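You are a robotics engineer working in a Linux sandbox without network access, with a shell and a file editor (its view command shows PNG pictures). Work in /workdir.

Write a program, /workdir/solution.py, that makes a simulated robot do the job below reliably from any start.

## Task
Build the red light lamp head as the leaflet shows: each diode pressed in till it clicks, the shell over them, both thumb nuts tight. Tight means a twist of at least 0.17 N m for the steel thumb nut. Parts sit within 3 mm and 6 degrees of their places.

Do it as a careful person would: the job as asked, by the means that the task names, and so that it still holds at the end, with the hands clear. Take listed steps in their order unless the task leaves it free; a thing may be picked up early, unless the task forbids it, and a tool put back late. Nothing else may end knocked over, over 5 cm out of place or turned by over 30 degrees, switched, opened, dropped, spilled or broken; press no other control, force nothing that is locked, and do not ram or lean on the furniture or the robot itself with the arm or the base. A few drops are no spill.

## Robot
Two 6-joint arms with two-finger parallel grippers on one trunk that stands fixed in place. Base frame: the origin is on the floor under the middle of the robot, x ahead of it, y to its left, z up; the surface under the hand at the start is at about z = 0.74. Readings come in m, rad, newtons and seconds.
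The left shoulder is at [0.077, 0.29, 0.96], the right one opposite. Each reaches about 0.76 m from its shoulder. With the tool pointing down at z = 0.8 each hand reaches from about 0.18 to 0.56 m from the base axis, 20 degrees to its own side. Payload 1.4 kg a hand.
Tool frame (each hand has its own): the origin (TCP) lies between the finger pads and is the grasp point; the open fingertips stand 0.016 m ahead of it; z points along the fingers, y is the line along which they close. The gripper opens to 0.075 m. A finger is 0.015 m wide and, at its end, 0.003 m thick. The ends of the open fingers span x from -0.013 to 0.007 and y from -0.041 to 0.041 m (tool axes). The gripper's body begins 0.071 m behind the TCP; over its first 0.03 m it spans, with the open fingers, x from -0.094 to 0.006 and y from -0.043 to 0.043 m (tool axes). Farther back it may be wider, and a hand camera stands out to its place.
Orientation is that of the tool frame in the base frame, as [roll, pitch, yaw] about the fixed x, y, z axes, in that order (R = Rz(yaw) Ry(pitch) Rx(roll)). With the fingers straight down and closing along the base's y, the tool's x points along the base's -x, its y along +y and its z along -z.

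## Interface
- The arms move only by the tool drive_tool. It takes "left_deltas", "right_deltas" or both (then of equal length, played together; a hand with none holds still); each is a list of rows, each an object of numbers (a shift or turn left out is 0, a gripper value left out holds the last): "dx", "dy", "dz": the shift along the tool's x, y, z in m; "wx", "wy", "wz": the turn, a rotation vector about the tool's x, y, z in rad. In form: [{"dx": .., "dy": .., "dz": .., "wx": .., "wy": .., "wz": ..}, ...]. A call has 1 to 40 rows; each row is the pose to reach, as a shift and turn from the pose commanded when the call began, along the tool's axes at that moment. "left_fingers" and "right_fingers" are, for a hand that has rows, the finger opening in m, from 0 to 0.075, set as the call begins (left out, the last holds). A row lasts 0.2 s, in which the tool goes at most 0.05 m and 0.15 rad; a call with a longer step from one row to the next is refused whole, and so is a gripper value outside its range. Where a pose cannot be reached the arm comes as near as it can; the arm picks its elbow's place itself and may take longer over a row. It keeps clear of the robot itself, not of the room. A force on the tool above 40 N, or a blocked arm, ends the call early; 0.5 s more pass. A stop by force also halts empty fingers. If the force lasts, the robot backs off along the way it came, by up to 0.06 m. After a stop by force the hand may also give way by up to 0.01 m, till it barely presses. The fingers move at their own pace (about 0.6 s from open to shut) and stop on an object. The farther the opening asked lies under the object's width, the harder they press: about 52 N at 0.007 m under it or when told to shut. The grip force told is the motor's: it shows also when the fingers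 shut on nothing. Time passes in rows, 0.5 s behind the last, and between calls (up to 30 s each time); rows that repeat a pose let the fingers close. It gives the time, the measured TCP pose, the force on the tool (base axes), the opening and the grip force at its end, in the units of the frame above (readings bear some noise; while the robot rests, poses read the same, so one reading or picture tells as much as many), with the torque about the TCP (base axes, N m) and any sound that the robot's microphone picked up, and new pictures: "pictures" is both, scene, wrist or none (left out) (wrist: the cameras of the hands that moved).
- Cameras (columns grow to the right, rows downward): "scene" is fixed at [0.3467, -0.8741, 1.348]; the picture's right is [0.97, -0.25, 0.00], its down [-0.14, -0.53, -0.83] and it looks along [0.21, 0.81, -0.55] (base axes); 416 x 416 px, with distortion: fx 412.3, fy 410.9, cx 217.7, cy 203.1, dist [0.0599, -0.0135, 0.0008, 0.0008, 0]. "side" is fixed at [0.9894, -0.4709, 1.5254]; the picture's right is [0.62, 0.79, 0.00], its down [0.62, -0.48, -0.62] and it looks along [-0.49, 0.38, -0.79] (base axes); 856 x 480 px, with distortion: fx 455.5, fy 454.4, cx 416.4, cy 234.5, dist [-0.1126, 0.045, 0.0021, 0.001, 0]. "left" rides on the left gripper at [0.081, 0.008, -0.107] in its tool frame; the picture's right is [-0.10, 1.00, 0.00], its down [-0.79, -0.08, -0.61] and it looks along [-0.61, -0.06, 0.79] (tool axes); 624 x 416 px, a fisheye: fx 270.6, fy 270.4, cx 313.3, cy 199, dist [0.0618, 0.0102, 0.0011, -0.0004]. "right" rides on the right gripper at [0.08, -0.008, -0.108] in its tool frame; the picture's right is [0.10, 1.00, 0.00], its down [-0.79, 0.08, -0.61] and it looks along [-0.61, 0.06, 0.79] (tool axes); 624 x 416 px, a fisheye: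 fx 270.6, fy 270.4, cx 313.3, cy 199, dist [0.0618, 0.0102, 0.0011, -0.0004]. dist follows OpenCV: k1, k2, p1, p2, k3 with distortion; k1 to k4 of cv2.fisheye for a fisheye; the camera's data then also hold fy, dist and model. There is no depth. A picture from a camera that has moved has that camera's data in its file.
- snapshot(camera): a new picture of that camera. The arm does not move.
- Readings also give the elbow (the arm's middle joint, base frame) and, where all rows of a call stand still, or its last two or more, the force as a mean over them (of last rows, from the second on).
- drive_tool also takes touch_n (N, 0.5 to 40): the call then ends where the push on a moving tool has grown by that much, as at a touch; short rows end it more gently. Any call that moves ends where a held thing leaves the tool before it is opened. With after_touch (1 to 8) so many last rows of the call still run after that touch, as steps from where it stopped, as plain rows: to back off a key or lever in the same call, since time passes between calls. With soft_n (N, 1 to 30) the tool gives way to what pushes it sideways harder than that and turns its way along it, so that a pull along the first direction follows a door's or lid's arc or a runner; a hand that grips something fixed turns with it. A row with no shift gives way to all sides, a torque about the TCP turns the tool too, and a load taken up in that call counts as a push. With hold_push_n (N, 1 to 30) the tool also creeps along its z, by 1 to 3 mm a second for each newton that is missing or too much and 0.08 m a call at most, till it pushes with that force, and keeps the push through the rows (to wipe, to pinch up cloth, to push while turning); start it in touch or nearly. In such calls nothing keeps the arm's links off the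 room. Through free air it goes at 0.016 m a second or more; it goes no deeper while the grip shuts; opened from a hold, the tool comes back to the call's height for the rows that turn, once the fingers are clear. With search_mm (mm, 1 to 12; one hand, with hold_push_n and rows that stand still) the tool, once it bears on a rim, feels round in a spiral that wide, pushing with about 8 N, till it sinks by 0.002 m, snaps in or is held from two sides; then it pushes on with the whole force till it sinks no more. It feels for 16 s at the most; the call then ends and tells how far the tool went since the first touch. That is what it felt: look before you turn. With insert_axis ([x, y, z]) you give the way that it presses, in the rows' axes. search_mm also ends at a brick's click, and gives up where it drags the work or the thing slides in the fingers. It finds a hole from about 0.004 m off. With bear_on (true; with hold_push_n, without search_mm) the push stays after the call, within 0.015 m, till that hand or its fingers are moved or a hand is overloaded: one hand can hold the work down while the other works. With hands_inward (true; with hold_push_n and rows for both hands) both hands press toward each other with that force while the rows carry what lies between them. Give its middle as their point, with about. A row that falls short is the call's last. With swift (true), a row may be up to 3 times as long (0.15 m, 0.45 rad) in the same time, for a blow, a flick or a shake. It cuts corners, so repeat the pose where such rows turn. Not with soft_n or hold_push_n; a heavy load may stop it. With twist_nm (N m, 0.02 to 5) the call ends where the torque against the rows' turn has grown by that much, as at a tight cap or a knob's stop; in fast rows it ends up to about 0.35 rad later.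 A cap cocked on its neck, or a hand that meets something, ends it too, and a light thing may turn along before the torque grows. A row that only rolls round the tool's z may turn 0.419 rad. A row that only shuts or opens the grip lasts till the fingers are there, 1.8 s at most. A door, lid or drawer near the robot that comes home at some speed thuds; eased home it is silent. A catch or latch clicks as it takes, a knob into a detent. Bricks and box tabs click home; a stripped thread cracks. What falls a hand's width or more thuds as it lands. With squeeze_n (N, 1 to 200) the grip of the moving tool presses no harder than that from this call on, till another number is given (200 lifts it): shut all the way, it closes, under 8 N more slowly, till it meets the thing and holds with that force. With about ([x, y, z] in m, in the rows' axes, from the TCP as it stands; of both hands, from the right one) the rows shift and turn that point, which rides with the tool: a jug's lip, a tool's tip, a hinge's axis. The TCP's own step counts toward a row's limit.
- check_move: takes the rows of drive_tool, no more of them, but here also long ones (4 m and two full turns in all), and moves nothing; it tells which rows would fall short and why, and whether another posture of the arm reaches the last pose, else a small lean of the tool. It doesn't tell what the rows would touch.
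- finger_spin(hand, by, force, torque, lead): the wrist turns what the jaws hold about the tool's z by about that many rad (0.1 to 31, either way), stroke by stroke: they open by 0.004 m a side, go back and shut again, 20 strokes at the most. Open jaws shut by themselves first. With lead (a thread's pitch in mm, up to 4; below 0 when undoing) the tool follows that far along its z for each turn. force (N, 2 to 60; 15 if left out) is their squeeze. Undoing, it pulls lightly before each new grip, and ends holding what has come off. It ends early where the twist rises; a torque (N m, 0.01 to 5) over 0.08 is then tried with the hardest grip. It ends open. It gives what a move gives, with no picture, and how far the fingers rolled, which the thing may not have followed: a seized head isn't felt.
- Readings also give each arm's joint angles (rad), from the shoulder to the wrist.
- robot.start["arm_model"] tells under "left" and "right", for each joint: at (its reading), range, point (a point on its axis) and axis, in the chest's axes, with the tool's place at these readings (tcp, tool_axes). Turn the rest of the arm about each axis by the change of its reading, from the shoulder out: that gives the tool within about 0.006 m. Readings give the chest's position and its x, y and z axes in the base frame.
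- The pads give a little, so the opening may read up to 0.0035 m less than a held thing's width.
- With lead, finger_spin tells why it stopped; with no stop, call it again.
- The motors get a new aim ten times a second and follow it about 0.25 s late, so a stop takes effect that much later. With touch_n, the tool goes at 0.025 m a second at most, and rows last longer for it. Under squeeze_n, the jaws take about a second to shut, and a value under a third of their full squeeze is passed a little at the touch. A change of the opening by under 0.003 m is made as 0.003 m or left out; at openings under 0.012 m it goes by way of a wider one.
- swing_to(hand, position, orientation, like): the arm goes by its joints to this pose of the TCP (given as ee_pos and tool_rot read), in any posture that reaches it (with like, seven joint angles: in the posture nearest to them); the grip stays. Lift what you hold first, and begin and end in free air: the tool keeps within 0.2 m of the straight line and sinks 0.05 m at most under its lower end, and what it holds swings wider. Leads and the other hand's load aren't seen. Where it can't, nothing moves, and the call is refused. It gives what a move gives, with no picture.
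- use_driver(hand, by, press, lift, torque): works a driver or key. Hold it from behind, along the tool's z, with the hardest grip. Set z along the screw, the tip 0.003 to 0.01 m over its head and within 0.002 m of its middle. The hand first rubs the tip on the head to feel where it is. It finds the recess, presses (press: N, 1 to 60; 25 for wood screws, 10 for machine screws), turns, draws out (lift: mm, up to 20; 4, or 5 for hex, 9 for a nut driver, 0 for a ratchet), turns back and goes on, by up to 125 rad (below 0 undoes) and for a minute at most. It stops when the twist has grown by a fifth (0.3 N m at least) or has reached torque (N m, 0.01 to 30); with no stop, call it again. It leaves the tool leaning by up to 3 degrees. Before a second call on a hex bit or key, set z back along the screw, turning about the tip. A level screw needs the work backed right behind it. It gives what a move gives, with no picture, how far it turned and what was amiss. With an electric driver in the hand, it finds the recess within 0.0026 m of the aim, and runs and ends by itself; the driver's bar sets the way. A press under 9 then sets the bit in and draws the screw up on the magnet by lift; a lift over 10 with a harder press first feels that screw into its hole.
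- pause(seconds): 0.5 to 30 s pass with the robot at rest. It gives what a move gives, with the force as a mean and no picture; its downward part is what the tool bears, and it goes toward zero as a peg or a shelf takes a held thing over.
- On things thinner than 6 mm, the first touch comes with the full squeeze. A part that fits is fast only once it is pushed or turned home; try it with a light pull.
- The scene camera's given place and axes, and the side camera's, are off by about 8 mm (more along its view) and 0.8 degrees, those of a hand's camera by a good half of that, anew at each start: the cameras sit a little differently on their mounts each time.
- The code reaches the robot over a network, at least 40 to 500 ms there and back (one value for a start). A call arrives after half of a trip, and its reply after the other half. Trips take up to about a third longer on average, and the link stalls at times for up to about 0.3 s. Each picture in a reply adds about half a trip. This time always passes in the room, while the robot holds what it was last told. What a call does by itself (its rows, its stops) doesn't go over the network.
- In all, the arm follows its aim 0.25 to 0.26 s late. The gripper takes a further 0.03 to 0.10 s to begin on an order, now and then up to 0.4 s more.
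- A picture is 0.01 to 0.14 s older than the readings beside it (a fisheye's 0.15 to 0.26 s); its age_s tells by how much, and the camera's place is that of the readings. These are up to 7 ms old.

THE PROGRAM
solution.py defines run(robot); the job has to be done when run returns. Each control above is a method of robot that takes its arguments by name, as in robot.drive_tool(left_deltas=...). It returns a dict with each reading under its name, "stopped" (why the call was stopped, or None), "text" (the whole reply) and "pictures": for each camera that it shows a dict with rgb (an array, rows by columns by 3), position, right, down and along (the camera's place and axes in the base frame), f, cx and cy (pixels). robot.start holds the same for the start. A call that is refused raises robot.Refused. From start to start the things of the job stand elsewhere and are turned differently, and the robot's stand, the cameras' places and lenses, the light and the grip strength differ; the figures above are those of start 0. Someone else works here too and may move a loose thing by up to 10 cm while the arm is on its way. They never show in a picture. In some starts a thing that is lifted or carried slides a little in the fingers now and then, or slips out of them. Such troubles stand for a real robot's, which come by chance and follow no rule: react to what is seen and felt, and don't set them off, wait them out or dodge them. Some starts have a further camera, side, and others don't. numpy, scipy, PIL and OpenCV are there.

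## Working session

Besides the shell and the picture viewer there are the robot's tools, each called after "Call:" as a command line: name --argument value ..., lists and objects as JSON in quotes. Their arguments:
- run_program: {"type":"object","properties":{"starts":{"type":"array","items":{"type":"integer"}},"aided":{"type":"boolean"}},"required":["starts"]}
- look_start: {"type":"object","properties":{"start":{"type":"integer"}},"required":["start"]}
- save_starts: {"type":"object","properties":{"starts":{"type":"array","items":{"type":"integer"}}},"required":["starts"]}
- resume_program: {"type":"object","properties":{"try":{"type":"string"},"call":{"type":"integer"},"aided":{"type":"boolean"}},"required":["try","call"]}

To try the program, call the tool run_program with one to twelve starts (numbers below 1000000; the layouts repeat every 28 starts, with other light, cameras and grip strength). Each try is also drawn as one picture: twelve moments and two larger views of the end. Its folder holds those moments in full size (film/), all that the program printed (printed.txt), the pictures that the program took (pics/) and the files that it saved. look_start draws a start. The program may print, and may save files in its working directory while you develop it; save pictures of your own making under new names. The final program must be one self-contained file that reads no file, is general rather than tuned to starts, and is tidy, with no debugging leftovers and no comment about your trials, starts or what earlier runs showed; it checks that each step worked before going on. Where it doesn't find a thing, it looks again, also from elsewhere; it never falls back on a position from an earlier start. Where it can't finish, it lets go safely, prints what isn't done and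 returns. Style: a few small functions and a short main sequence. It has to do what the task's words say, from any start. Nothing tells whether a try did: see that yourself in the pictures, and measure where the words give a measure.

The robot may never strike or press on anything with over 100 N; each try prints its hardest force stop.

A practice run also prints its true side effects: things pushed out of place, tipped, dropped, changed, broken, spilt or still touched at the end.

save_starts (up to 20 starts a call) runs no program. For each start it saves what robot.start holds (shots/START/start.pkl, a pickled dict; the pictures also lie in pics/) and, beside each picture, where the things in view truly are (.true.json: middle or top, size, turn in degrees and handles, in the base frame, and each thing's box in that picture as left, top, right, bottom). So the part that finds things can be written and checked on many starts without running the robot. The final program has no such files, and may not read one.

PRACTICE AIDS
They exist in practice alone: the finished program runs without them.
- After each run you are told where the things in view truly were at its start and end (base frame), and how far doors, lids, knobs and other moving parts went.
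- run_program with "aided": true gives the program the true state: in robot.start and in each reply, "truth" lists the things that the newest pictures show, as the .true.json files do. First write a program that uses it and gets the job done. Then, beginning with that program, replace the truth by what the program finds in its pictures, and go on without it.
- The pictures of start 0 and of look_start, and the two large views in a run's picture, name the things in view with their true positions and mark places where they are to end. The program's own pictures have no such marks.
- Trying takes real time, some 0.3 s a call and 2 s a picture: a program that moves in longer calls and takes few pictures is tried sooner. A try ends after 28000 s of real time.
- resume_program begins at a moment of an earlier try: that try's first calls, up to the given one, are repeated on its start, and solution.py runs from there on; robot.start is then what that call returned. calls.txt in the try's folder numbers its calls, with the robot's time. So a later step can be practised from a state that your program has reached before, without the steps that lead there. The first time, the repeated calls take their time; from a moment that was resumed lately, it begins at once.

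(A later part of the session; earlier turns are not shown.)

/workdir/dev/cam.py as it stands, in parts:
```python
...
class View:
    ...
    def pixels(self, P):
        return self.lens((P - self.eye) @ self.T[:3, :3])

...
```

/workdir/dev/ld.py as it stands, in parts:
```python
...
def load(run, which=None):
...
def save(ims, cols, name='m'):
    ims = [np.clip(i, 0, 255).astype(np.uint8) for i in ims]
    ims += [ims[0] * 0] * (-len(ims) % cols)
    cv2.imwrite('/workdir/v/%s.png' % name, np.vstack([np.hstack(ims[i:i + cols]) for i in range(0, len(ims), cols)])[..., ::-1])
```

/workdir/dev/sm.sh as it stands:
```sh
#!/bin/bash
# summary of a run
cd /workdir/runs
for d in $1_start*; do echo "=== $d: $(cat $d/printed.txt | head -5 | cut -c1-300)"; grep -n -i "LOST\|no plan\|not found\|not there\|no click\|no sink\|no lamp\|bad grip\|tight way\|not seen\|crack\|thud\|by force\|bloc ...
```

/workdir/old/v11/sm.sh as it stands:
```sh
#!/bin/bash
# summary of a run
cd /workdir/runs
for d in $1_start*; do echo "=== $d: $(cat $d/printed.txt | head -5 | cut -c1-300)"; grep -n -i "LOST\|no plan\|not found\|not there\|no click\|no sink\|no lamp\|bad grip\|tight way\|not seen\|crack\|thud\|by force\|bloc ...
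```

```bash
cd /workdir/runs && ./../dev/sm.sh 044 200 2>&1 | grep -A1 "start127\|start128\|start131"; echo; sed -n 95,185p 044_start127/notes.txt | cut -c1-260
```

```text
=== 044_start127: 
7:survey t=111|18:survey t=265|103: not there|104: not found [522.1 89.2 753.4]|107: not there|143:survey t=1050|144: not found [524.5 90.4 751.9]|150:survey t=1134|151: not found [526.2 91.5 752.2]|157:survey t=1216|158: not found [523. 91.8 752.1]|164:survey t=1296|167: not there|190:DONE shell real 1685|254:DONE nut real 2313|341:DONE nut real 3149|
=== 044_start128: 
7:survey t=96|17:survey t=235|43: no plan left|44: no plan right|45: nudged [1. 0. 0.] [-13.9 1. 1.7] tilt 0 [-4.4 -0.4 4.7]|124:survey t=884|127: not there|130: not there|131: not found [488.1 189. 753.5]|137:survey t=991|138: not found [488.7 187.9 750.7]|144:survey t=1063|147: not there|148: not found [488.4 189.8 753.7]|154:survey t=1156|185:DONE shell real 1669|241: no lamp 0.76|246:DONE nut real 2288|307:DONE nut real 2868|
--
=== 044_start131: 
6:survey t=125|16:survey t=306|66: not found [319. 79.9 747.8]|72:survey t=757|74: no plan left|75: no plan right|77: no plan left|78: no plan right|80: no plan left|81: no plan right|87:survey t=870|89: no plan left|93: no plan left|177:DONE shell real 1755|239:DONE nut real 2405|307:DONE nut real 3043|

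   plan left lean 0 at [ 0.  0. 15.] w 0.016 0.014 tilt -0 roll 0 cost 0.8 of 0.8
   take: seen shift [-0.5 -0.3 -0.1] miss [ 0.1  0.4 -0.1 -0.2 -0.1 -0.1] F [-0.2  0.4  0.5]
   hover miss [ 0.3 -0.2 -0.2 -0.   0.2  0.1]
   [t=762.9 d2] ['the left tool went since the first touch: [-0.0001, 0.0002, -0.0052]', 'heard: snap', 'stopped in row 7 (left hand): it sank and bears again, or is held from two sides']
   pressed [-2.3 -1.3 -0.8] F [0.6 0.3 3.7]
DONE 2 real 913
d5 t=777 v105 black [484.4 250.3 746.4] tilt 90 az 29 m 0.96 tries 0 
   plan left lean 90 at [ 0.   0.  13.5] w 0.016 0.014 tilt -0 roll -1 cost 6.6 of 6.9
   not there
   not found [522.1  89.2 753.4]
d5 t=807 v111 black [485.8 250.1 747.3] tilt 90 az 30 m 0.83 tries 1 
   plan left lean 90 at [ 3.   0.  13.5] w 0.016 0.014 tilt -0 roll -1 cost 6.7 of 7.0
   not there
d5 t=820 v114 black [489.8 250.4 748.1] tilt 90 az 31 m 0.69 tries 2 
   plan left lean 90 at [ 3.  0. 15.] w 0.016 0.014 tilt -0 roll -1 cost 6.8 of 7.1
   take: seen shift [ 1.  -0.3  0.1] miss [ 0.4 -0.2 -0.3  0.2  0.1  0.4] F [ 0.  -0.5  0.8]
   stage at [320. 100.] heading -105 axis 90.0 cost 0.2
   down: miss [ 0.1  0.2 -2.3 -0.1  0.   0. ] dz 2.3 F [ 0.5 -0.6  0.5]
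d5 t=851 v117 black [321.1 100.1 748.3] tilt 90 az 76 m 0.91 tries -2 
   plan left lean -40 at [ 1.1  0.  14.3] w 0.016 0.014 tilt 50 roll -0 cost 2.6 of 2.7
   take: seen shift [ 0.4 -0.2  0. ] miss [ 0.8 -0.7  0.5  0.2  0.2 -0. ] F [ 0.  -0.1 -0.1]
   stage at [260. 120.] heading -15 axis 0.0 cost 0.4
   down: miss [ 2.2  0.2 -3.2  0.1  0.2  0.4] dz 3.9 F [ 0.4 -0.3 -0.4]
   down: miss [ 3.   0.7 -1.4  0.   0.3 -0.1] dz 3.0 F [ 0.7 -0.5  0.3]
d5 t=885 v120 black [246.7 138.2 749.2] tilt 90 az 128 m 1.04 tries -2 
   plan left lean -90 at [ 0.   0.  10.5] w 0.016 0.014 tilt 0 roll -1 cost 6.6 of 6.9
   take: seen shift [ 0.9  0.7 -0. ] miss [ 1.  -0.1  0.5 -0.5  0.1 -0.3] F [-0.4 -0.4 -0.7]
   stage at [320. 100.] heading -90 axis 90.0 cost 0.3
   down: miss [-0.2  0.  -1.1  0.   0.1 -0.2] dz 1.1 F [-0.1 -0.1  1.2]
d5 t=916 v123 black [320.2  99.9 748.1] tilt 90 az 90 m 0.88 tries -2 
   plan left lean -40 at [ 1.1  0.  14.3] w 0.016 0.014 tilt 50 roll -1 cost 2.6 of 2.9
   take: seen shift [-0.2 -0.   0. ] miss [ 0.4 -0.2  0.4 -0.1 -0.  -0.1] F [ 0.8 -0.6 -0.4]
   stage at [260. 120.] heading 0 axis 0.0 cost 0.4
   down: miss [ 0.8  0.  -0.5  0.2  0.3 -0.2] dz 0.9 F [ 0.9 -0.2  0.6]
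d5 t=952 v126 black [260.4 120.7 753.7] tilt 0 az 0 m 0.99 tries -2 
   plan left lean 0 at [ 0.  0. 15.] w 0.016 0.014 tilt -0 roll 0 cost 0.8 of 0.9
   take: seen shift [ 0.1 -0.4 -0.1] miss [-0.4  0.1  0.4  0.1 -0.   0. ] F [-0.6 -0.1  0.5]
   hover miss [-0.5  0.3 -0.5  0.  -0.3 -0. ]
   [t=991.5 d5] ['the left tool went since the first touch: [-0.0004, -0.0002, -0.0028]']
   pressed [1.6 0.3 1. ] F [-1.   0.3  7.6]
   [t=993.6 d5] ['heard: snap']
   pressed again [ 0.8  2.4 -5.4] F [-3.  -0.2 28.8]
DONE 5 real 1148
tray 0.90 0.64 [496.1 143.8]
dish 0.88 0.74 [ 498.2 -264. ]
shell 0.81 [ 497.5 -235.8  751.8] [-0.4  0.  57. ]
nut 0.91 collar 0.02 [ 426.4 -304.   751. ]
nut 0.92 collar 0.05 [ 473.4 -296.9  751. ]
survey t=1050 [('b', 525, 90, 752, 0.87)]
   not found [524.5  90.4 751.9]
tray 0.90 0.69 [496.2 143.7]
dish 0.88 0.77 [ 497.7 -263.3]
shell 0.82 [ 497.8 -235.5  751.6] [-0.3 -0.1 57. ]
nut 0.93 collar 0.05 [ 426.1 -304.2  751. ]
nut 0.92 collar 0.04 [ 473.2 -297.4  751. ]
survey t=1134 [('b', 526, 91, 752, 0.74)]
   not found [526.2  91.5 752.2]
tray 0.85 0.66 [493.3 145.3]
dish 0.86 0.77 [ 497.5 -263.7]
shell 0.76 [ 497.7 -237.   751.3] [-0.4  0.5 57. ]
nut 0.93 collar 0.03 [ 472.9 -297.1  751. ]
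nut 0.92 collar 0.03 [ 425.7 -303.9  751. ]
survey t=1216 [('b', 523, 92, 752, 0.9)]
   not found [523.   91.8 752.1]
tray 0.90 0.59 [495.3 144. ]
dish 0.85 0.72 [ 497.5 -263.4]
shell 0.78 [ 497.6 -236.7  752.1] [-0.4  0.6 57. ]
nut 0.89 collar 0.00 [ 473.6 -297.2  751. ]
nut 0.90 collar 0.02 [ 426.4 -304.4  751. ]
survey t=1296 [('b', 526, 90, 753, 0.88)]
d6 t=1322 v188 black [527.5  91.7 751.9] tilt 39 az -73 m 0.65 tries 0 
   plan left lean 50 at [ 2.3  0.  16.9] w 0.016 0.014 tilt 11 roll -1 cost 3.0 of 5.8
   not there
d6 t=1339 v192 black [526.5  91.4 753.1] tilt 40 az -72 m 0.60 tries 1 
   plan left lean 50 at [ 5.3  0.  19.9] w 0.016 0.014 tilt 10 roll 9 cost 4.8 of 5.5
   take: seen shift [ 0.1 -0.5  0.1] miss [ 0.1  0.1 -0.4  0.3 -0.1 -0.5] F [-0.3  0.3 -0.7]
   stage at [320. 100.] heading -90 axis 0.0 cost 0.3
   down: miss [ 0.7  1.2  0.8  0.1 -0.2 -0.1] dz -1.1 F [-0.6 -0.2 -0.5]
d6 t=1372 v195 black [320.5  99.2 752.9] tilt 0 az 0 m 0.93 tries -2 
   plan left lean 0 at [ 0.  0. 15.] w 0.016 0.014 tilt -0 roll 0 cost 0.8 of 0.8
   take: seen shift [-0.7  0.1 -0.1] miss [ 0.1  0.3 -0.2 -0.1 -0.3 -0. ] F [-0.3  1.3  1. ]
   hover miss [-0.4 -0.   0.2 -0.1  0.2 -0.2]
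   [t=1393.8 d6] ['the left tool went since the first touch: [0.0003, -0.0006, -0.0055]', 'heard: snap', 'stopped in row 7 (left hand): it sank and bears again, or is held from two sides']
   pressed [-0.1 -0.8 -1.1] F [ 1.9 -0.2  6.3]
DONE 6 real 1570
bench [279.3 -41.9 740. ] 80.29234097106769 0.7081476415693152
   shell 0.81 [ 497.8 -236.   751.9] [-0.3  0.6 57. ] 1.0422135337352199
   plan [-0.3  0.  13. ] tilt 5 0.072 1.6362654181452108
   shell last look 0.74
   take: seen shift [-0.5  0.5 -0.7] miss [ 0.4 -0.3  0.1 -0.2 -0.1  0.4] F [-0.5 -0.2 -0.4]
   in hand 0.48 [-1.9  0.  -0.2 -0.3 -0.3 -0. ]
```

```bash
cd /workdir/dev && cat small.py
```

```text
from handle import *

# ---------------------------------------------------------------- bringing a diode or a nut upright into an upright hand

# The hand's tilts at which it can stand a thing on the table.
STANDING = rad([-41, 53])


def round_grasps(middle, side, foot, radius):
    """Ways to hold a round thing across its side (from, to along its axis): its pose in the hand, the tilt, a cost, the width."""
    tilts = np.r_[-130:-55:10, -48:-35:2, -30:41:10, 44:55:3, 60:121:10, 140]
    tilt, x, z = grid(rad(tilts), np.arange(-6, 7, 3) * MM, np.arange(9, 18.1, 1.5) * MM)
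    grasps = pose(np.stack([x, 0 * x, z], -1), facing(0 * tilt, tilt).swapaxes(1, 2)) @ pose(-UP * middle)
    x_on, _, z_on = apply(grasps, np.outer(np.linspace(*side, 14), UP)).transpose(2, 0, 1)
    inside = np.min([TIP - z_on, FINGER_BACK - x_on, (x_on - FINGER[0, 1] + 0.91 * (TIP - z_on)) * 0.74], 0)
    contact, stands = np.clip(inside / MM / 4 + 0.55, 0, 1).sum(1), (tilt > STANDING[0]) & (tilt < STANDING[1])
    cost = 8 / (contact + 0.5) + np.where(stands, 1.5 * (tilt != 0) + 0.5 * abs(tilt), 6 + 0.5 * abs(np.cos(tilt)))
    usable = (contact > 2.5) & ((tilt != 0) | ((x == 0) & (abs(z - 0.014) < 0.0025)))
    fingers = apply(inv(grasps), finger_points(0))
    usable &= np.where(stands, fingers[..., 2].min(1) > foot + 0.002, (fingers[..., 0].T * np.sign(tilt)).max(0) < radius + 0.001)
    return grasps[usable], tilt[usable], cost[usable], np.full(usable.sum(), 2 * radius)


def grasps_of(kind):
    """Poses of a diode or nut in the hand, with the hand's tilt at which it is upright, a cost, and the width held."""
    if kind == 'nut':
        return round_grasps(0, (NUT_NECK, NUT_HALF), -NUT_HALF, NUT_RADIUS)
    grasps, tilt, cost, width = round_grasps(HEAD_MIDDLE, (-0.005, 0.008), -HALF_LENGTH, RADIUS)
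    ends = np.array([pose([x * MM, 0, z * MM], rot([s * np.pi / 2, 0, 0])) for x in (-2, 0, 2) for z in (11, 13) for s in (-1, 1)])
    ones = np.ones(len(ends))
    return np.r_[grasps, ends], np.r_[tilt, ones * np.pi], np.r_[cost, ones * 9], np.r_[width, ones * 2 * HALF_LENGTH]


def plan_grasp(arm, thing):
    """Notes the best way to take a diode or nut, and gives the opening to approach it with, or None."""
    grasps, tilt, cost, width = grasps_of(thing.kind)
    k, spin, slack = grid(np.arange(len(grasps)), rad(np.arange(0, 360, 15)), (0.008, 0.014))
    spun = thing.T @ pose(R=turn(spin))
    poses = spun @ inv(grasps[k])
    cost = cost[k] + 0.6 * (slack < 0.01) + 0.5 * abs(poses[:, 2, 1]) + np.random.uniform(0, max(thing.tries, 0), len(grasps))[k]
    cost[(poses[:, 2, 2] > -0.55) | (apply(poses, BODY)[..., 2].min(1) < TABLE + 0.001)] = np.inf

    def further(some):
        extra, others = np.zeros(len(some)), [t for t in arm.things if t is not thing]
        for held, wide in set(zip(width[k[some]], slack[some])):
            these = (width[k[some]] == held) & (slack[some] == wide)
            points = np.r_[hand_points(held + wide), finger_points(held)[:80]]
            blocked = clearance(others, shifted(poses[some[these]], UP * 0.012), points, 0.003) < 0.001
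            extra[these] = np.where(blocked, np.inf, arm.rate(poses[some[these]], points, 0.003, [thing]))
        return extra

    best = arm.choose(poses, cost, further)
    if best is not None:
        say('   plan', arm.side, 'lean %.0f' % np.degrees(tilt[k[best]]), 'at', grasps[k[best]][:3, 3] * 1e3, 'w', width[k[best]], slack[best], 'tilt %.0f roll %.0f' % (np.degrees(np.arcsin(-poses[best][2, 0])), np.degrees(np.arcsin(poses[best][2, 1]))), 'cost %.1f of %.1f' % (cost[best], arm.cost))  #dbg
        thing.T, thing.grasp, thing.tilt, thing.width = spun[best], grasps[k[best]], tilt[k[best]], width[k[best]]
        return thing.width + slack[best]


def inspect(arm, thing):
    """Looks closely at a diode or nut and its neighbours; gives it as it is found now, or None."""
    p, trays = thing.at, [t for t in of_kind(arm.things, 'tray', 'dish') if t.distance(thing.at[None]) < 0.03]
    views = arm.survey(p + circle(5, 0.012), 3 if trays and thing.kind == 'diode' else 2, 0.15)
    for tray in trays:
        match, T, _ = fit_outline(views, PARTS[tray.kind], tray.T, ON_TABLE, (5, 3, 2))
        tray.T = T if match > 0.3 else tray.T
    near = lambda t: t.kind == thing.kind and norm((t.at - p)[:2]) < 0.045
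    found = [t for t in (find_diodes if thing.kind == 'diode' else find_nuts)(views, p[:2], (0.07, 0.07), arm.things) if near(t)]
    arm.things[:] = [t for t in arm.things if not near(t) and not any(t.kind == f.kind and norm(t.at - f.at) < 0.012 for f in found)] + found
    again = min((t for t in found if t.colour == thing.colour), key=lambda t: norm(t.at - p), default=None)
    if again:
        again.tries = thing.tries
        check(views[-1], again)  #dbg
    return again


def resting_pose(thing, stands):
    """The hand's pose over a spot of the table at which the held thing stands there, or else lies with its top toward -x."""
    radius, foot = thing.corners()[:, 0].max(), thing.corners()[:, 2].min()
    rest = pose(-UP * foot) if stands else pose(UP * radius, rot([0, -np.pi / 2, 0]))
    spin, lean = grid(rad([0, 90, 180, 270]), np.arange(-0.14, 0.15, 0.02))
    poses = rest @ pose(R=turn(spin)) @ inv(pose(thing.grasp[:3, 3], rot(np.outer(lean, [0, 1, 0])) @ thing.grasp[:3, :3]))
    tight = np.maximum(1 - apply(poses, BODY)[..., 2].min(1) / 0.004, 0)
    return poses[np.argmin(20 * abs(lean) + 3 * tight ** 2 + 9 * (tight > 1) + 99 * (poses[:, 2, 2] > -0.55))]


def staging_pose(arm):
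    """The hand's pose for standing the held diode or nut on the free table, or else for laying it there to be taken at a slant."""
    thing, sign, stands = arm.held, arm.chain.sign, STANDING[0] < arm.held.tilt < STANDING[1]
    x, y, heading = grid(np.arange(0.24, 0.47, 0.02), np.arange(0, 0.41, 0.02) * sign, rad(np.arange(-180, 180, 15)))
    spots, room = on_table(x, y, heading), np.r_[circle(12, 0.04, 0.012), circle(6, 0.02, 0.012), circle(1, 0, 0.012)]
    poses, points, p = spots @ resting_pose(thing, stands), hand_points(thing.width + 0.016), spots[:, :3, 3]
    then = pose(p + UP * 0.027, facing(arm.outward(p))) if stands else spots @ pose([-0.012, 0, 0.022], facing(0, rad(49)))
    further = lambda k: arm.rate(shifted(poses[k], UP * 0.002), points, 0.005) + arm.rate(then[k], points, 0.005) \
        + np.where(clearance(arm.things, spots[k], room) < 0.011, 10, 0) + 6 * np.maximum(0.45 - arm.model.room(then[k]), 0)
    k = arm.choose(poses, 3 * np.hypot(x - 0.31, y + 0.06 - 0.14 * sign), further)
    if k is None:
        raise Stuck('no free place was found for a %s' % thing.kind)
    say('   stage at', spots[k][:2, 3] * 1e3, 'heading %.0f axis %.1f cost %.1f' % (np.degrees(heading[k]), np.degrees(np.arccos(min((poses[k] @ thing.grasp)[2, 2], 1))), arm.cost))  #dbg
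    return poses[k]


def stage(arm):
    """Puts the held diode or nut on the table as the next to be taken; tells whether it was still held."""
    arm.held.tries = -2
    return set_down(arm, staging_pose)


def pick(arm, thing):
    """Takes a diode or nut with this arm, or with the other if this one finds no way; gives the arm that holds it, or None."""
    def sighted(view):
        if thing.kind == 'nut' and thing.T[2, 2] < 0.9:
            return thing.T
        match, T = align(view, head_parts(thing.colour) if thing.kind == 'diode' else PARTS['nut'], thing.T)
        return T if match > 0.35 else None

    for hand in (arm, arm.other):
        opening = plan_grasp(hand, thing)
        if opening:
            return hand if take(hand, thing, opening, 200, sighted) else None
        say('   no plan', hand.side)  #dbg


def nudge(arm, thing):
    """If a diode lies with one end in a corner, slides it out along its axis with the shut fingertips; tells whether it did."""
    ways, others = np.outer([1, -1], unit(thing.T[:3, 2] * [1, 1, 0])), [t for t in arm.things if t is not thing]
    ahead = [clearance(others, pose(thing.at)[None], np.outer(np.arange(13, 33, 2) * MM, way))[0] for way in ways]
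    if thing.kind != 'diode' or abs(thing.T[2, 2]) > 0.25 or not min(ahead) < 0.003 < max(ahead):
        return False
    way, points, (heading, tilt) = ways[np.argmax(ahead)], hand_points(0), grid(rad(np.arange(0, 360, 15)), rad([0, 15, 30, 45]))
    R = facing(heading, tilt)
    tips = np.c_[R[:, :2, 2] * TIP, apply(pose(R=R), points)[..., 2].min(1)]
    first, last = (pose(thing.at + UP * 0.004 + way * along - tips, R) for along in (-0.021, 0.011))
    k = arm.choose(first, tilt + abs(R[:, :, 0] @ way), lambda k: arm.rate(first[k], points, 0.003) + arm.rate(last[k], points, 0.003, [thing]))
    if k is None:
        return False
    arm.travel(shifted(first[k], UP * 0.02), fingers=0)
    arm.move(first[k], pace=0.004, touch_n=5)
    arm.settle(first[k], tries=3)
    arm.move(last[k], pace=0.004, touch_n=8)
    say('   nudged', way, (arm.T - last[k])[:3, 3] * 1e3, 'tilt %.0f' % np.degrees(tilt[k]), arm.force)  #dbg
    arm.rise(0.03)
    thing.T, thing.tries = shifted(thing.T, way * 0.02), 0
    return True


def fetch(hand, sink, kind, colour):
    """Gives the arm that holds a diode or nut upright in its upright hand, by way of the table where that is needed."""
    lost, missed, in_the_way = False, [], None
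    loose = lambda: [t for t in of_kind(hand.things, kind) if t.colour == colour]
    cost = lambda t: 0.15 * t.tries + norm(t.at - sink.at) - 0.5 * t.match + 0.3 * sum(norm(t.at - p) < 0.015 for p in missed)
    for _ in range(30):
        if lost or min((t.tries for t in loose()), default=9) > 2:
            survey(hand, sink)
        sought, in_the_way = in_the_way if in_the_way in hand.things else min(loose(), key=cost, default=None), None
        if not sought:
            continue
        arm = nearer_arm(hand, sought.at, 0.12)
        thing = inspect(arm, sought)
        if not thing:
            say('   not found', sought.at * 1e3)  #dbg
            missed.append(sought.at)
            lost = len(missed) % 3 == 0
            continue
        ready = thing.colour == colour and thing.T[2, 2] > 0.999 and (thing.tries < 0 or norm(thing.at - sink.at) < 0.2)
        holder, thing.tries = pick(arm, thing), max(thing.tries, 0) + 1
        if holder and ready and thing.tilt == 0:
            return holder
        lost = not stage(holder) if holder else thing not in arm.things
        if not (holder or lost or nudge(arm, thing)) and thing.tries > 1:
            near = [t for t in of_kind(arm.things, kind) if t is not thing and norm(t.at - thing.at) < 0.05]
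            in_the_way = min(near, key=lambda t: norm(t.at - thing.at) + 0.02 * t.tries, default=None)
    raise Stuck('no %s %s could be taken' % (colour, kind))


def hover(arm, sink, point, heading):
    """Brings the held thing's middle, or else the fingertips, to just above a point of the sink.

    Gives the hand's pose for that point, or None if the sink is not there or the thing was lost.
    """
    held = holds(arm)
    end = arm.held.grasp[:3, 3] if held else UP * TIP
    at = lambda S, height: pose(apply(S, point) + UP * height - facing(heading) @ end, facing(heading))
    arm.travel(at(sink.T, 0.038))
    if holds(arm) != held:
        return None
    arm.move(at(sink.T, 0.024))
    S = resight_sink(arm.look(), sink)
    if S is None or holds(arm) != held:
        say('   no sink %.2f' % sink.match if S is None else '   lost')  #dbg
        return None
    arm.move(at(S, 0.012), pace=0.005)
    arm.settle(at(S, 0.012), 0.0005, 3)
    if held: check_hover(arm, sink, point, at(S, 0.012))  #dbg
    return at(S, 0) if holds(arm) == held else None


def fit_part(left, right, sink, kind, colour, put):
    """Fetches a diode or nut till put, which is given the arm that holds it, has fitted it."""
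    for _ in range(6):
        arm = fetch(left if kind == 'diode' else right, sink, kind, colour)
        if put(arm):
            return
        if not (holds(arm) and stage(arm)):
            survey(arm, sink)
        draw_sink_near(left, right, sink)
    raise Stuck('a %s %s could not be put in its place' % (colour, kind))
```

```bash
cd /workdir/dev && cat ld.py && cat diodev.py && sed -n 120,160p ../runs/044_start128/notes.txt | cut -c1-200
```

```text
import pickle, sys, glob, time
from room import *
np.set_printoptions(precision=1, suppress=True, linewidth=200)
def load(run, which=None):
    LOG, V, kw = pickle.load(open('/workdir/runs/%s/log.pkl' % run, 'rb'))
    views = []
    for d in V:
        v = View.__new__(View); v.__dict__.update(d)
        if not which or which(v):
            v.rgb = (cv2.imdecode(v.image, 1) if v.rgb is None else v.rgb).astype(np.float32)
            v.free = np.ones(v.rgb.shape[:2], np.float32)
            v.hide(apply(inv(inv(v.tool) @ v.T if not hasattr(v, 'mount') else v.mount), P) for P in hand_outlines(v.opening))
            views.append(v)
    return LOG, views, kw
def runs(prefix):
    return sorted((p.split('/')[-2] for p in glob.glob('/workdir/runs/%s*/log.pkl' % prefix)), key=lambda r: (r[:3], int(r.split('start')[1])))
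def save(ims, cols, name='m'):
    ims = [np.clip(i, 0, 255).astype(np.uint8) for i in ims]
    ims += [ims[0] * 0] * (-len(ims) % cols)
    cv2.imwrite('/workdir/v/%s.png' % name, np.vstack([np.hstack(ims[i:i + cols]) for i in range(0, len(ims), cols)])[..., ::-1])
from fit import *

# ---------------------------------------------------------------- diodes in pictures

# A diode's frame lies in the middle of its length, with z from the pin to the lens.
HEAD = np.concatenate([circle(24, r * MM, z * MM) for z, r in ((-5.4, 7.85), (8.2, 7.85), (10.2, 6.7), (11.8, 4.3), (12.5, 1))])
BALL = np.concatenate([circle(16, np.cos(a), np.sin(a)) for a in np.linspace(-1.4, 1.4, 9)]) * 0.009
HEAD_MIDDLE, HALF_LENGTH, RADIUS = 0.003, 0.0125, 0.008
SHADES = {'red': lambda rgb: (rgb[..., 0] - 1.6 * rgb[..., 1]) / 1.5, 'black': lambda rgb: -(rgb[..., 0] + rgb[..., 1]) / 2}


def diode_pose(head, axis):
    """The pose of a diode with the middle of its head at a point."""
    x = unit(np.cross(axis, [0.01, 0.02, 1]))
    return pose(head - axis * HEAD_MIDDLE, np.stack([x, np.cross(axis, x), axis], -1))


def head_parts(colour):
    return [(HEAD, SHADES[colour], 40)]


def pin_evidence(views, T):
    """Above zero where gold shows at the pin's place, below where the pin should be in plain view and is not."""
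    pin = apply(T, np.r_[circle(6, 1.5 * MM, -8 * MM), circle(6, 1.2 * MM, -10.5 * MM)])
    votes = []
    for view in views:
        rgb, seen = view.map(pin)
        gold = np.clip(((rgb[:, 1] - rgb[:, 2]) / (rgb.sum(1) + 30) - 0.12) * 20, -0.5, 1)
        sight = unit(view.eye - T[:3, 3]) @ T[:3, 2]
        votes.append(np.mean(gold * seen) * (sight < 0.6))
    return np.mean(votes)


def diode_starts(head, uneven):
    """The ways in which a diode may rest, with what is free in each."""
    starts = [(diode_pose(head, UP), UPRIGHT), (diode_pose(head, -UP), UPRIGHT)]
    if not uneven:
        return starts + [(diode_pose(np.r_[head[:2], TABLE + RADIUS], axis), LEVEL) for axis in circle(12)]
    return starts + [(diode_pose(head, axis), FREE) for axis in np.r_[circle(12), circle(8, 0.6, 0.8), circle(8, 0.8, -0.6)]]


def fit_diode(views, head, colour, uneven):
    """How well the diode whose head is near a point matches the views, and its pose."""
    def fitted(T, free, spans, slides):
        match, T, slides = fit_outline(views, head_parts(colour), T, free, spans, slides)
        return match + 0.2 * pin_evidence(views, T) + 0.03 * (free is UPRIGHT), T, free, slides

    _, ball, slides = fit_outline(views, [(BALL, SHADES[colour], 40)], pose(head), UPRIGHT, (6, 5, 4))
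    rough = sorted((fitted(T, free, (3, 2), slides) for T, free in diode_starts(ball[:3, 3], uneven)), key=lambda f: -f[0])
    match, T = max((fitted(T, free, (2, 1.5, 1.5, 1), slides) for _, T, free, slides in rough[:5]), key=lambda f: f[0])[:2]
    return match, diode_pose(apply(T, UP * HEAD_MIDDLE), UP if T[2, 2] > np.cos(rad(12)) else T[:3, 2])


def disc(radius):
    return cv2.getStructuringElement(cv2.MORPH_ELLIPSE, (2 * radius + 1,) * 2)


def peaks(score, least, apart):
    """Indices of the highest places of a map, best first, none within some cells of a better one."""
    score, found = score.copy(), []
    while score.max() > least and len(found) < 40:
        found.append(np.unravel_index(score.argmax(), score.shape))
        cv2.circle(score, tuple(map(int, found[-1][::-1])), apart, 0, -1)
    return found


def can_rest(P, things):
    """Whether the head of a diode at rest can be at these points: low over the table, or on the sink's board."""
    sink = of_kind(things, 'sink')[0]
    on_board = (abs(apply(inv(sink.T), P)[..., :2]) < BOARD_HALF + 0.003).all(-1)
    return abs(P[..., 2] - TABLE - 0.016 - 0.024 * on_board) < 0.016


def spot_diodes(views, around, reach, things):
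    """The places and colours of the dark or red lumps of a diode's size that the views show."""
    scores, reds, planes = [], [], [plane(on_table(*around), z, reach, 2 * MM) for z in (0.008, 0.013, 0.018, 0.022, 0.036, 0.042)]
    for P in planes:
        lumps, red, count = 0, 0, 0
        for view in views:
            rgb, seen = view.map(P)
            redness = np.clip((rgb[..., 0] - 1.8 * rgb[..., 1]) / 40, 0, 1)
            dark = cv2.medianBlur(0.5 * redness - np.log(rgb[..., 1] + 10), 3)
            lump = cv2.morphologyEx(dark, cv2.MORPH_OPEN, disc(2)) - cv2.morphologyEx(np.where(seen, dark, -5), cv2.MORPH_OPEN, disc(7))
            weight = cv2.erode(seen.astype(np.float32), disc(3)) * np.clip((0.4 - norm(P - view.eye)) / 0.1, 0, 1) * (unit(view.eye - P)[..., 2] > 0.45)
            lumps, red, count = lumps + np.clip(lump, 0, 1) * weight, red + redness * weight, count + weight
        scores.append(cv2.GaussianBlur(lumps / (count + 0.2), (0, 0), 1.5) * can_rest(P, things))
        reds.append(cv2.GaussianBlur(red / (count + 0.01), (0, 0), 1.5))
    level = np.argmax(scores, 0)
    spots = [(planes[level[k]][k], 'red' if reds[level[k]][k] > 0.3 else 'black') for k in peaks(np.max(scores, 0), 0.33, 7)]
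    others = of_kind(things, 'sink', 'shell', 'nut')
    return [(p, colour) for p, colour in spots if 0.18 < p[0] < LEAFLET_X and all(t.distance(p[None]) > 0.005 for t in others)]


def find_diodes(views, around, reach, things):
    """The loose diodes that the views show within reach of a place."""
    found, rests = [], of_kind(things, 'tray', 'dish', 'sink')
    for p, colour in spot_diodes(views, around, reach, things):
        showing = [view for view in views if view.map(p + circle(4, 0.008))[1].all() and norm(view.eye - p) < 0.4]
        if showing:
            found.append((*fit_diode(showing, p, colour, any(t.distance(p[None]) < 0.02 for t in rests)), colour, len(showing)))
    diodes = []
    for match, T, colour, count in sorted(found, key=lambda f: -f[0] - 0.1 * min(f[3], 3)):
        head = apply(T, UP * HEAD_MIDDLE)
        apart = all(t.distance(head[None]) > 0.004 for t in diodes + of_kind(things, 'sink'))
        if match > (0.47 if count > 1 else 0.6) and can_rest(head, things) and apart:
            diodes.append(Thing('diode', T, colour, match))
    return diodes
tray 0.92 0.63 [497.7 102.8]
dish 0.88 0.78 [ 503.5 -318.4]
shell 0.80 [ 503.8 -291.1  751.2] [-0.2  0.2 57. ]
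nut 0.90 collar 0.00 [ 596.9 -198.3  747. ]
survey t=884 [('b', 488, 188, 754, 0.78)]
d6 t=912 v128 black [488.2 189.3 754.2] tilt 180 az 0 m 0.59 tries 0 
   plan left lean -130 at [-2.3  0.  10.1] w 0.016 0.014 tilt 50 roll 0 cost 6.9 of 7.2
   not there
d6 t=932 v132 black [488.1 189.  753.5] tilt 180 az 0 m 0.51 tries 1 
   plan left lean -130 at [-2.3  0.  11.6] w 0.016 0.014 tilt 50 roll 0 cost 7.3 of 7.4
   not there
   not found [488.1 189.  753.5]
tray 0.92 0.65 [496.1 101.5]
dish 0.88 0.81 [ 503.3 -319.7]
shell 0.78 [ 504.2 -292.1  751.4] [-0.4  0.1 57. ]
nut 0.90 collar 0.03 [ 597.7 -198.   747. ]
nut 0.94 collar -0.04 [ 592.4 -362.7  751. ]
survey t=991 [('b', 489, 188, 751, 0.54)]
   not found [488.7 187.9 750.7]
tray 0.91 0.65 [496.9 102.5]
dish 0.85 0.76 [ 503.4 -319.3]
shell 0.76 [ 503.8 -291.6  751.6] [-0.3  0.1 57. ]
nut 0.88 collar 0.01 [ 597.5 -197.9  747. ]
nut 0.89 collar 0.03 [ 592.3 -361.   751. ]
survey t=1063 [('b', 490, 189, 751, 0.54)]
d6 t=1091 v166 black [488.4 189.8 753.7] tilt 180 az 0 m 0.50 tries 0 
   plan left lean -130 at [-2.3  0.  10.1] w 0.016 0.014 tilt 50 roll 0 cost 6.9 of 7.0
   not there
   not found [488.4 189.8 753.7]
tray 0.90 0.68 [495.7 102.2]
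dish 0.88 0.81 [ 503.  -318.5]
shell 0.76 [ 504.2 -291.3  751.4] [-0.2  0.1 57. ]
nut 0.92 collar 0.06 [ 592.4 -361.8  751. ]
nut 0.96 collar -0.01 [ 596.7 -199.2  747. ]
survey t=1156 [('b', 489, 188, 753, 0.53)]
d6 t=1178 v185 black [487.6 188.1 753.8] tilt 180 az 0 m 0.53 tries 0 
   plan left lean 140 at [-1.1  0.  11.2] w 0.016 0.014 tilt -40 roll 0 cost 7.0 of 7.1
   take: seen shift [-0.4  0.6 -0. ] miss [-0.5 -0.1  0.3  0.1  0.   0.1] F [0.9 0.4 1.2]
   stage at [460. 400.] heading -75 axis 90.0 cost 6.5
   down: miss [-2.7  0.2 -2.5 -0.   0.2  0. ] dz 3.7 F [0.6 0.  0.7]
   down: miss [-3.9  0.2 -1.6  0.1 -0.3  0.2] dz 4.0 F [-0.4 -0.2 -0.2]
```

```bash
cd /workdir/dev && cat handle.py && cat a51.py && cat xlog.py
```

```text
from calib import *
from partsv import *

# ---------------------------------------------------------------- taking and setting down

def holds(arm):
    """Whether the fingers still close on the held thing; if not, the hand counts as empty."""
    if arm.held and abs(arm.opening + 0.0012 - arm.held.width) > 0.003:
        say('   LOST', arm.held.kind, arm.opening)  #dbg
        arm.held = None
    return bool(arm.held)


def let_go(arm, opening):
    arm.grip(opening)
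    arm.held = None
    arm.rise(0.035)


def take(arm, thing, opening, squeeze, sighted):
    """Takes a thing by its planned grasp, and tells whether it came along; sighted gives its pose anew from a last picture."""
    arm.travel(shifted(thing.T @ inv(thing.grasp), UP * 0.028), fingers=opening)
    seen = sighted(arm.look())
    if seen is None:
        say('   not there')  #dbg
        return False
    goal = seen @ inv(thing.grasp)
    arm.move(shifted(goal, UP * 0.018))
    arm.settle(shifted(goal, UP * 0.018), 0.001, 3)
    if not arm.move(goal, pace=0.004, touch_n=5)['stopped']:
        arm.settle(goal, tries=3)
    say('   take: seen shift', (seen - thing.T)[:3, 3] * 1e3, 'miss', untwist(inv(goal) @ arm.T) * [1e3, 1e3, 1e3, 57, 57, 57], 'F', arm.force)  #dbg
    if arm.T[2, 3] - goal[2, 3] < 0.003:
        arm.held, thing.grasp = thing, pose((inv(arm.T) @ seen)[:3, 3] * [1, 0, 1], thing.grasp[:3, :3])
        arm.grip(0, squeeze_n=squeeze)
    if not holds(arm):
        let_go(arm, opening)
        return False
    arm.things.remove(thing)
    arm.rise(0.03)
    return holds(arm)


def lower(arm, goal):
    """Lowers the held thing till it rests; tells whether the hand got down to the goal."""
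    arm.move(shifted(goal, UP * 0.006), pace=0.005, touch_n=6)
    for touch, above in ((2, 0.0035), (5, 0.008)):
        arm.move(shifted(goal, UP * -0.008), pace=0.0015, touch_n=touch)
        say('   down: miss', untwist(inv(goal) @ arm.T) * [1e3, 1e3, 1e3, 57, 57, 57], 'dz %.1f' % ((arm.T - goal)[2, 3] * 1e3), 'F', arm.force)  #dbg
        if arm.T[2, 3] - goal[2, 3] < above:
            return True
    return False


def set_down(arm, find_goal):
    """Sets the held thing down, with the hand at the pose that find_goal gives; tells whether it was still held."""
    thing = arm.held
    for tries_left in (2, 1, 0):
        goal = find_goal(arm)
        arm.travel(shifted(goal, UP * 0.02))
        if not holds(arm):
            return False
        if lower(arm, goal) or not tries_left:
            break
        say('   blocked')  #dbg
        arm.things.append(Thing('obstacle', on_table(*(goal @ thing.grasp)[:2, 3])))
        arm.rise(0.03)
    thing.T = arm.T @ thing.grasp
    arm.things.append(thing)
    let_go(arm, thing.width + 0.016)
    return True


# ---------------------------------------------------------------- step 2: look round, and draw the sink near to both hands

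def nearer_arm(arm, p, favour):
    """Of the calibrated arms the one that stands nearer to a point; this one wins unless it is farther by the favour."""
    return min(arm, arm.other, key=lambda a: norm((p - a.chain.base)[:2]) - favour * (a is arm) + (not a.model.sightings))


def resight_sink(view, sink):
    """Brings the sink's place up to date, and gives its pose just as this view shows it, or None."""
    empty = [k for k in range(len(SOCKETS)) if k not in sink.filled]
    found = empty and track_sink(view, sink.T, empty, (0.01, 0.01, 0.002, 0.004, 0.004, 0.05), 0)
    match, T = (1, found[0]) if found else track(view, sink.parts, sink.T)
    sink.match = match  #dbg
    if match > 0.48:
        sink.T = on_table(*T[:2, 3], yaw_of(T))
        return pose(T[:3, 3], sink.T[:3, :3])


def search_sink(view, sink, reach):
    """Like resight_sink, for a sink that may have moved by so much."""
    seen, known = resight_sink(view, sink), sink.T
    if seen is None:
        feature, z = (white, BOARD_TOP + 2 * SHELL_HALF) if sink.covered else (green, BOARD_TOP)
        sink.T = nearer_twin(find_rectangle([view], feature, BOARD_HALF, z, sink.at[:2], (reach, reach))[1], known)
        seen = resight_sink(view, sink)
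        sink.T = known if seen is None else sink.T
    return seen


def refind_sink(arm, sink):
    """Looks for the sink where it was and round about, till it shows."""
    views = []
    for k in range(6):
        views.append(arm.look_at(sink.at + circle(12, 0.05 + 0.02 * k, BOARD_TOP), views, 0.2 + 0.015 * k))
        if search_sink(views[-1], sink, 0.15) is not None:
            return True
        say('   sink not seen %.2f' % sink.match)  #dbg
    raise Stuck('the heat sink was lost from sight')


def survey(arm, sink, alone=False):
    """Looks over the whole table with both hands, or over its middle with this one alone, and finds all loose things anew."""
    views, things = [], arm.things
    for hand in [arm] if alone else [arm, arm.other]:
        across = np.arange(-0.3, 0.21, 0.04) if alone else np.arange(0, 0.47, 0.04) * hand.chain.sign - 0.09
        views += hand.survey(np.stack(grid(np.arange(0.22, 0.66, 0.04), across, [TABLE + 0.01]), -1), 6, 0.25)
    if all(resight_sink(view, sink) is None for view in sorted(views, key=lambda view: norm(view.eye - sink.at))[:4]):
        refind_sink(nearer_arm(hand, sink.at, 0.1), sink)
    things[:] = [sink] + (find_tray(views, 'tray', (0.5, 0.1)) or of_kind(things, 'tray')) + (find_tray(views, 'dish', (0.5, -0.33)) or of_kind(things, 'dish'))
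    things += [] if sink.covered else find_shell(views)
    things += find_nuts(views, (0.42, -0.09), (0.25, 0.48), things, 0.18 if sink.covered else 0.45)
    missing = len(SOCKETS) - len(sink.filled)
    diodes = find_diodes(views, (0.42, -0.09), (0.25, 0.48), things) if missing else []
    aside = [d for d in diodes if sink.distance(d.at[None]) > 0.015]
    things += aside if len(aside) >= missing else diodes
    say('survey t=%.0f' % hand.reply['clock'], [(d.colour[0], *(d.at * 1e3).round().astype(int).tolist(), round(float(d.match), 2)) for d in of_kind(things, 'diode')])  #dbg


def long_grasps(top, depths):
    """Poses in the hand of the sink or the shell, held across its width so deep under its top, and a cost for each."""
    side, tilt, depth, along = grid((0, np.pi), rad(np.arange(-10, 41, 5)), depths, (-0.012, -0.006, 0, 0.006, 0.012))
    R = facing(side, tilt)
    return inv(pose(np.stack([along, 0 * along, top - depth], -1) - R @ [0, 0, TIP], R)), abs(tilt) + 40 * abs(along)


def bench_cost(left, right, places):
    """A cost for how well both hands work on the sink at these places."""
    cost = 8 * norm(places[:, :2, 3] - [0.32, -0.06]) + np.sin(yaw_of(places) - rad(40)) ** 2
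    for arm, points in ((left, SOCKETS[[0, 1, 6, 7]]), (right, STUDS)):
        for p in apply(places, points + UP * 0.02).swapaxes(0, 1):
            cost += 5 * np.maximum(0.45 - arm.model.room(pose(p, facing(arm.outward(p)))), 0) + 30 * np.maximum(BEAM_X + 0.085 - p[:, 0], 0)
    return cost


def free_places(things, half):
    """Places on the near part of the table for a flat thing of this half size, and a cost for what lies close by."""
    places = on_table(*grid(np.arange(0.26, 0.43, 0.02), np.arange(-0.3, 0.1, 0.02), rad(np.arange(-180, 180, 10))))
    gaps = clearance([Thing(t.kind, shifted(t.T, UP * 0.03)) for t in things], places, plane(pose(), 0.038, half, 0.014).reshape(-1, 3))
    return places[gaps > 0.008], 3 * (1 - gaps[gaps > 0.008] / 0.03) ** 2


def laying_pose(arm, half, rating=lambda places: 0):
    """The hand's pose for laying the held sink or shell at a free place that rates well."""
    places, cost = free_places(arm.things, half)
    poses = shifted(places, -UP * arm.held.corners()[:, 2].min()) @ inv(arm.held.grasp)
    k = arm.choose(poses, cost + rating(places), lambda k: arm.rate(poses[k], hand_points(OPEN), 0.003))
    if k is None:
        raise Stuck('no free place was found for the %s' % arm.held.kind)
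    return poses[k]


def draw_sink_near(left, right, sink):
    """Carries the sink to the bench, where both hands reach it from above."""
    for _ in range(6):
        refind_sink(nearer_arm(right, sink.at, 0.1), sink)
        places, cost = free_places([t for t in right.things if t is not sink], BOARD_HALF)
        cost += bench_cost(left, right, places)
        if bench_cost(left, right, sink.T[None]) < cost.min() + 0.5:
            say('bench', sink.at * 1e3, np.degrees(yaw_of(sink.T)), cost.min())  #dbg
            return
        arm = nearer_arm(right, sink.at, 0.03)
        good, (grasps, awkward) = np.argsort(cost)[:150], long_grasps(BOARD_TOP, (0.013, 0.018))
        poses = sink.T @ inv(grasps)
        onward = lambda k: [min(cost[good] - cost.min() + arm.rate(places[good] @ inv(g), hand_points(OPEN)[::5], 0.004, [sink])) for g in grasps[k]]
        k = arm.choose(poses, awkward, lambda k: arm.rate(poses[k], hand_points(OPEN), 0.005) + onward(k))
        sink.grasp, sink.width = None if k is None else grasps[k], 2 * BOARD_HALF[1]
        if k is not None and take(arm, sink, OPEN, 35, lambda view: resight_sink(view, sink)):
            set_down(arm, lambda arm: laying_pose(arm, BOARD_HALF, lambda places: bench_cost(left, right, places)))
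            sink.T = on_table(*(arm.T @ sink.grasp)[:2, 3], yaw_of(arm.T @ sink.grasp))
        arm.things += [sink] * (sink not in arm.things)
    raise Stuck('the heat sink could not be drawn near')


def prepare(robot, left, right, sink):
    """Calibrates the arms, draws the sink near and finds the parts."""
    TAG[0] = 'cal'  #dbg
    calibrate_arms((left, right), sink, lambda: spot_sink(robot, (left, right), sink))
    TAG[0] = 'sink'  #dbg
    survey(nearer_arm(right, sink.at, 0.03), sink, alone=True)
    draw_sink_near(left, right, sink)
    TAG[0] = 'recal'  #dbg
    calibrate_arms((right, left), sink, lambda: refind_sink(nearer_arm(right, sink.at, 0.1), sink))
    TAG[0] = 'survey'  #dbg
    survey(left, sink)
from ld import *
import builtins; OUT=[]; builtins.say=lambda *a:OUT.append(' '.join(map(str,a)))
from handle import *
import re
from multiprocessing import Pool
np.set_printoptions(precision=0)
def mk(kept):
    sink=Sink(); sink.T=np.array(kept['sink']); sink.filled=list(range(8)); sink.add_shell()
    return [sink]+[Thing(k,np.array(T),c) for k,T,c in kept['things'] if k in('tray','dish')]
TR=[]
def rep(f,vs,around,reach):
    o=[]
    for n in f:
        m=[t for c,t in TR if norm(np.array(t['centre'][:2])-n.at[:2])<.02 and abs(c-vs[-1].clock)<400]
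        tilt=np.degrees(np.arccos(n.T[2,2]))
        tag='' if any(abs(tilt-abs(t['tilt']))<20 for t in m) else 'WRONG' if m else 'FALSE%s'%(n.at[:2]*1e3).astype(int)
        o.append('%s%.0f:%.2f'%(tag,tilt,n.match))
    return ' '.join(o)
def job(r):
    LOG,V,kw=load(r,lambda v:v.tag.startswith(('nut','upset')))
    if 'shell' not in kw['kept']: return r,[]
    things=mk(kw['kept']['shell']); sink=things[0]; res=[]
    TR[:]=[(v.clock,t) for v in V for t in v.truth or [] if t['name'].endswith('nut') and t['centre'][2]<.77]
    txt=open('/workdir/runs/%s/notes.txt'%r).read()
    L={int(n):np.array(p.split(),float)/1e3 for n,p in re.findall(r'(?:nut|upset)\d t=\d+ v(\d+) steel \[(.*?)\]',txt)}
    S=[t for t in map(float,re.findall(r'survey t=(\d+)',txt)) if t>V[0].clock]
    ends={max(v.n for v in V if v.clock<=t+1):t for t in S}
    for i,v in enumerate(V):
        if v.opening>.07 or v.n in L or i%3==0: search_sink(v,sink,.12)
        if v.tag=='nut1' and not sink.tight: sink.add_nut(STUDS[0])
        OUT.clear()
        if v.n in L:
            vs=[V[i-1],v]; res.append('I '+rep(find_nuts(vs,L[v.n][:2],(.07,.07),things),vs,L[v.n][:2],(.07,.07)))
        if v.n in ends:
            vs=V[max(i-11,0):i+1]; res.append('S '+rep(find_nuts(vs,(.42,-.09),(.25,.48),things,.18),vs,(.42,-.09),(.25,.48)))
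    return r,res
if __name__=='__main__':
  for r,o in Pool(2).imap(job,sum((runs(a) for a in sys.argv[1:]),[])): print(r,' ; '.join(o),flush=True)
import pickle, time
np.set_printoptions(precision=1, suppress=True, linewidth=200)
LOG, VIEWS, TAG, T0 = [], [], [''], time.time()


def say(*a):
    print(*a, file=open('notes.txt', 'a'))


def trace(arm, r):
    LOG.append(dict(side=arm.side, tag=TAG[0], aim=getattr(arm, 'aim', None), T=arm.T, q=arm.q, force=arm.force, opening=arm.opening, clock=r['clock'], moment=arm.moment))
    extra = [l for l in r['text'].split('\n') if not l.startswith(('left_', 'right_', 'chest', 'clock', 'taken')) and 'joints allow' not in l]
    extra = [l for l in extra if 'as much as was asked' not in l and not l.startswith('stops so far')]
    if extra: say('   [t=%.1f %s]' % (r['clock'], TAG[0]), [l.split('; the commanded')[0] for l in extra])


def trace_view(view, r, arm):
    view.truth, view.tag, view.n, view.tool, view.q, view.side, view.opening = r.get('truth'), TAG[0], len(VIEWS), arm.T, arm.q, arm.side, arm.opening
    view.clock, view.mount = LOG[-1]['clock'], arm.model.mount()
    view.image = cv2.imencode('.png', view.rgb.astype(np.uint8))[1]
    kept = View.__new__(View)
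    kept.__dict__.update(view.__dict__, rgb=None, free=None)
    VIEWS.append(kept)


def dump(**kw):
    V = [v.__dict__ for v in VIEWS]
    pickle.dump((LOG, V, kw), open('log.pkl', 'wb'))


def nearest_truth(view, name, p):
    ts = [t for t in (view.truth or []) if t['name'].endswith(name)]
    return min(ts, key=lambda t: norm(np.array(t['centre']) - p)) if ts else None


def check(view, d):
    t = nearest_truth(view, d.kind, d.at)
    say('%s t=%.0f v%d %s' % (TAG[0], view.clock, view.n, d.colour), d.at * 1e3, 'tilt %.0f az %.0f m %.2f tries %d' % (np.degrees(np.arccos(d.T[2, 2])), np.degrees(np.arctan2(d.T[1, 2], d.T[0, 2])), getattr(d, 'match', 0), d.tries), t and ('true', ((d.at - t['centre']) * 1e3).round(1).tolist(), t['tilt']) or '')


def check_hover(arm, sink, point, goal):
    out = ['   hover miss', untwist(inv(goal) @ arm.T) * [1e3, 1e3, 1e3, 57, 57, 57]]
    if VIEWS[-1].truth:
        v = arm.look(); t, s = nearest_truth(v, arm.held.kind, arm.T[:3, 3]), nearest_truth(v, 'sink', sink.at)
        if t and s: out += ['true offset', (t['centre'] - apply(nearer_twin(on_table(*s['centre'][:2], rad(s['yaw'])), sink.T), point)) * 1e3, t['tilt']]
    say(*out)


def truth_of(a, b, p):
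    return [(t['centre'], t['yaw'], t['tilt']) for t in (nearest_truth(VIEWS[-1], a, p), nearest_truth(VIEWS[-1], b, p)) if t]


def check_shell(arm):
    if VIEWS[-1].truth:
        arm.look(); say('   over', truth_of('sink', 'shell', arm.T[:3, 3]))


KEPT = {}


def keep(left, right, sink, name):
    KEPT[name] = dict(clock=max(left.reply['clock'], right.reply['clock']), sink=sink.T.tolist(), filled=list(sink.filled), covered=sink.covered,
                      things=[(t.kind, t.T.tolist(), t.colour) for t in left.things if t is not sink],
                      arms=[dict(x=a.model.x.tolist(), aim=a.aim.tolist(), q=a.q.tolist(), parked=a.parked) for a in (left, right)])
```

```bash
cd /workdir/dev && cat > a60.py <<'EOF'
from ld import *
import builtins; builtins.say=lambda *a:None
from handle import *
ims=[]
for r,ns,p in (('044_start127',[108,109,110,186,187,188,189,190,191,192],np.array([.526,.091,.753])),('044_start128',[126,127,128,129,130,131,132,133,134,135],np.array([.488,.189,.753]))):
    LOG,V,kw=load(r,lambda v:v.n in ns)
    for v in V:
        u=v.pixels(p[None])[0] if hasattr(v,'pixels') else v.project(p[None])[0]
        c=cv2.getRectSubPix(v.rgb,(80,80),(float(u[0]),float(u[1])))
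        c=cv2.resize(c,(240,240),interpolation=cv2.INTER_CUBIC); cv2.putText(c,str(v.n),(4,16),0,.6,(255,255,0),1)
        ims.append(c)
save(ims,5)
EOF
grep -n "def " cam.py | head -20; python3 a60.py
```

```text
8:    def __init__(self, pic):
17:    def eye(self):
20:    def lens(self, P):
35:    def pixels(self, P):
38:    def sample(self, uv, image=None):
44:    def shows(self, uv):
47:    def map(self, P):
52:    def hide(self, outlines):
61:def plane(frame, z, half, step):
67:def mean_map(views, P, feature):
73:def find_rectangle(views, feature, half, z, around, reach):
86:def nearer_twin(T, like):
```

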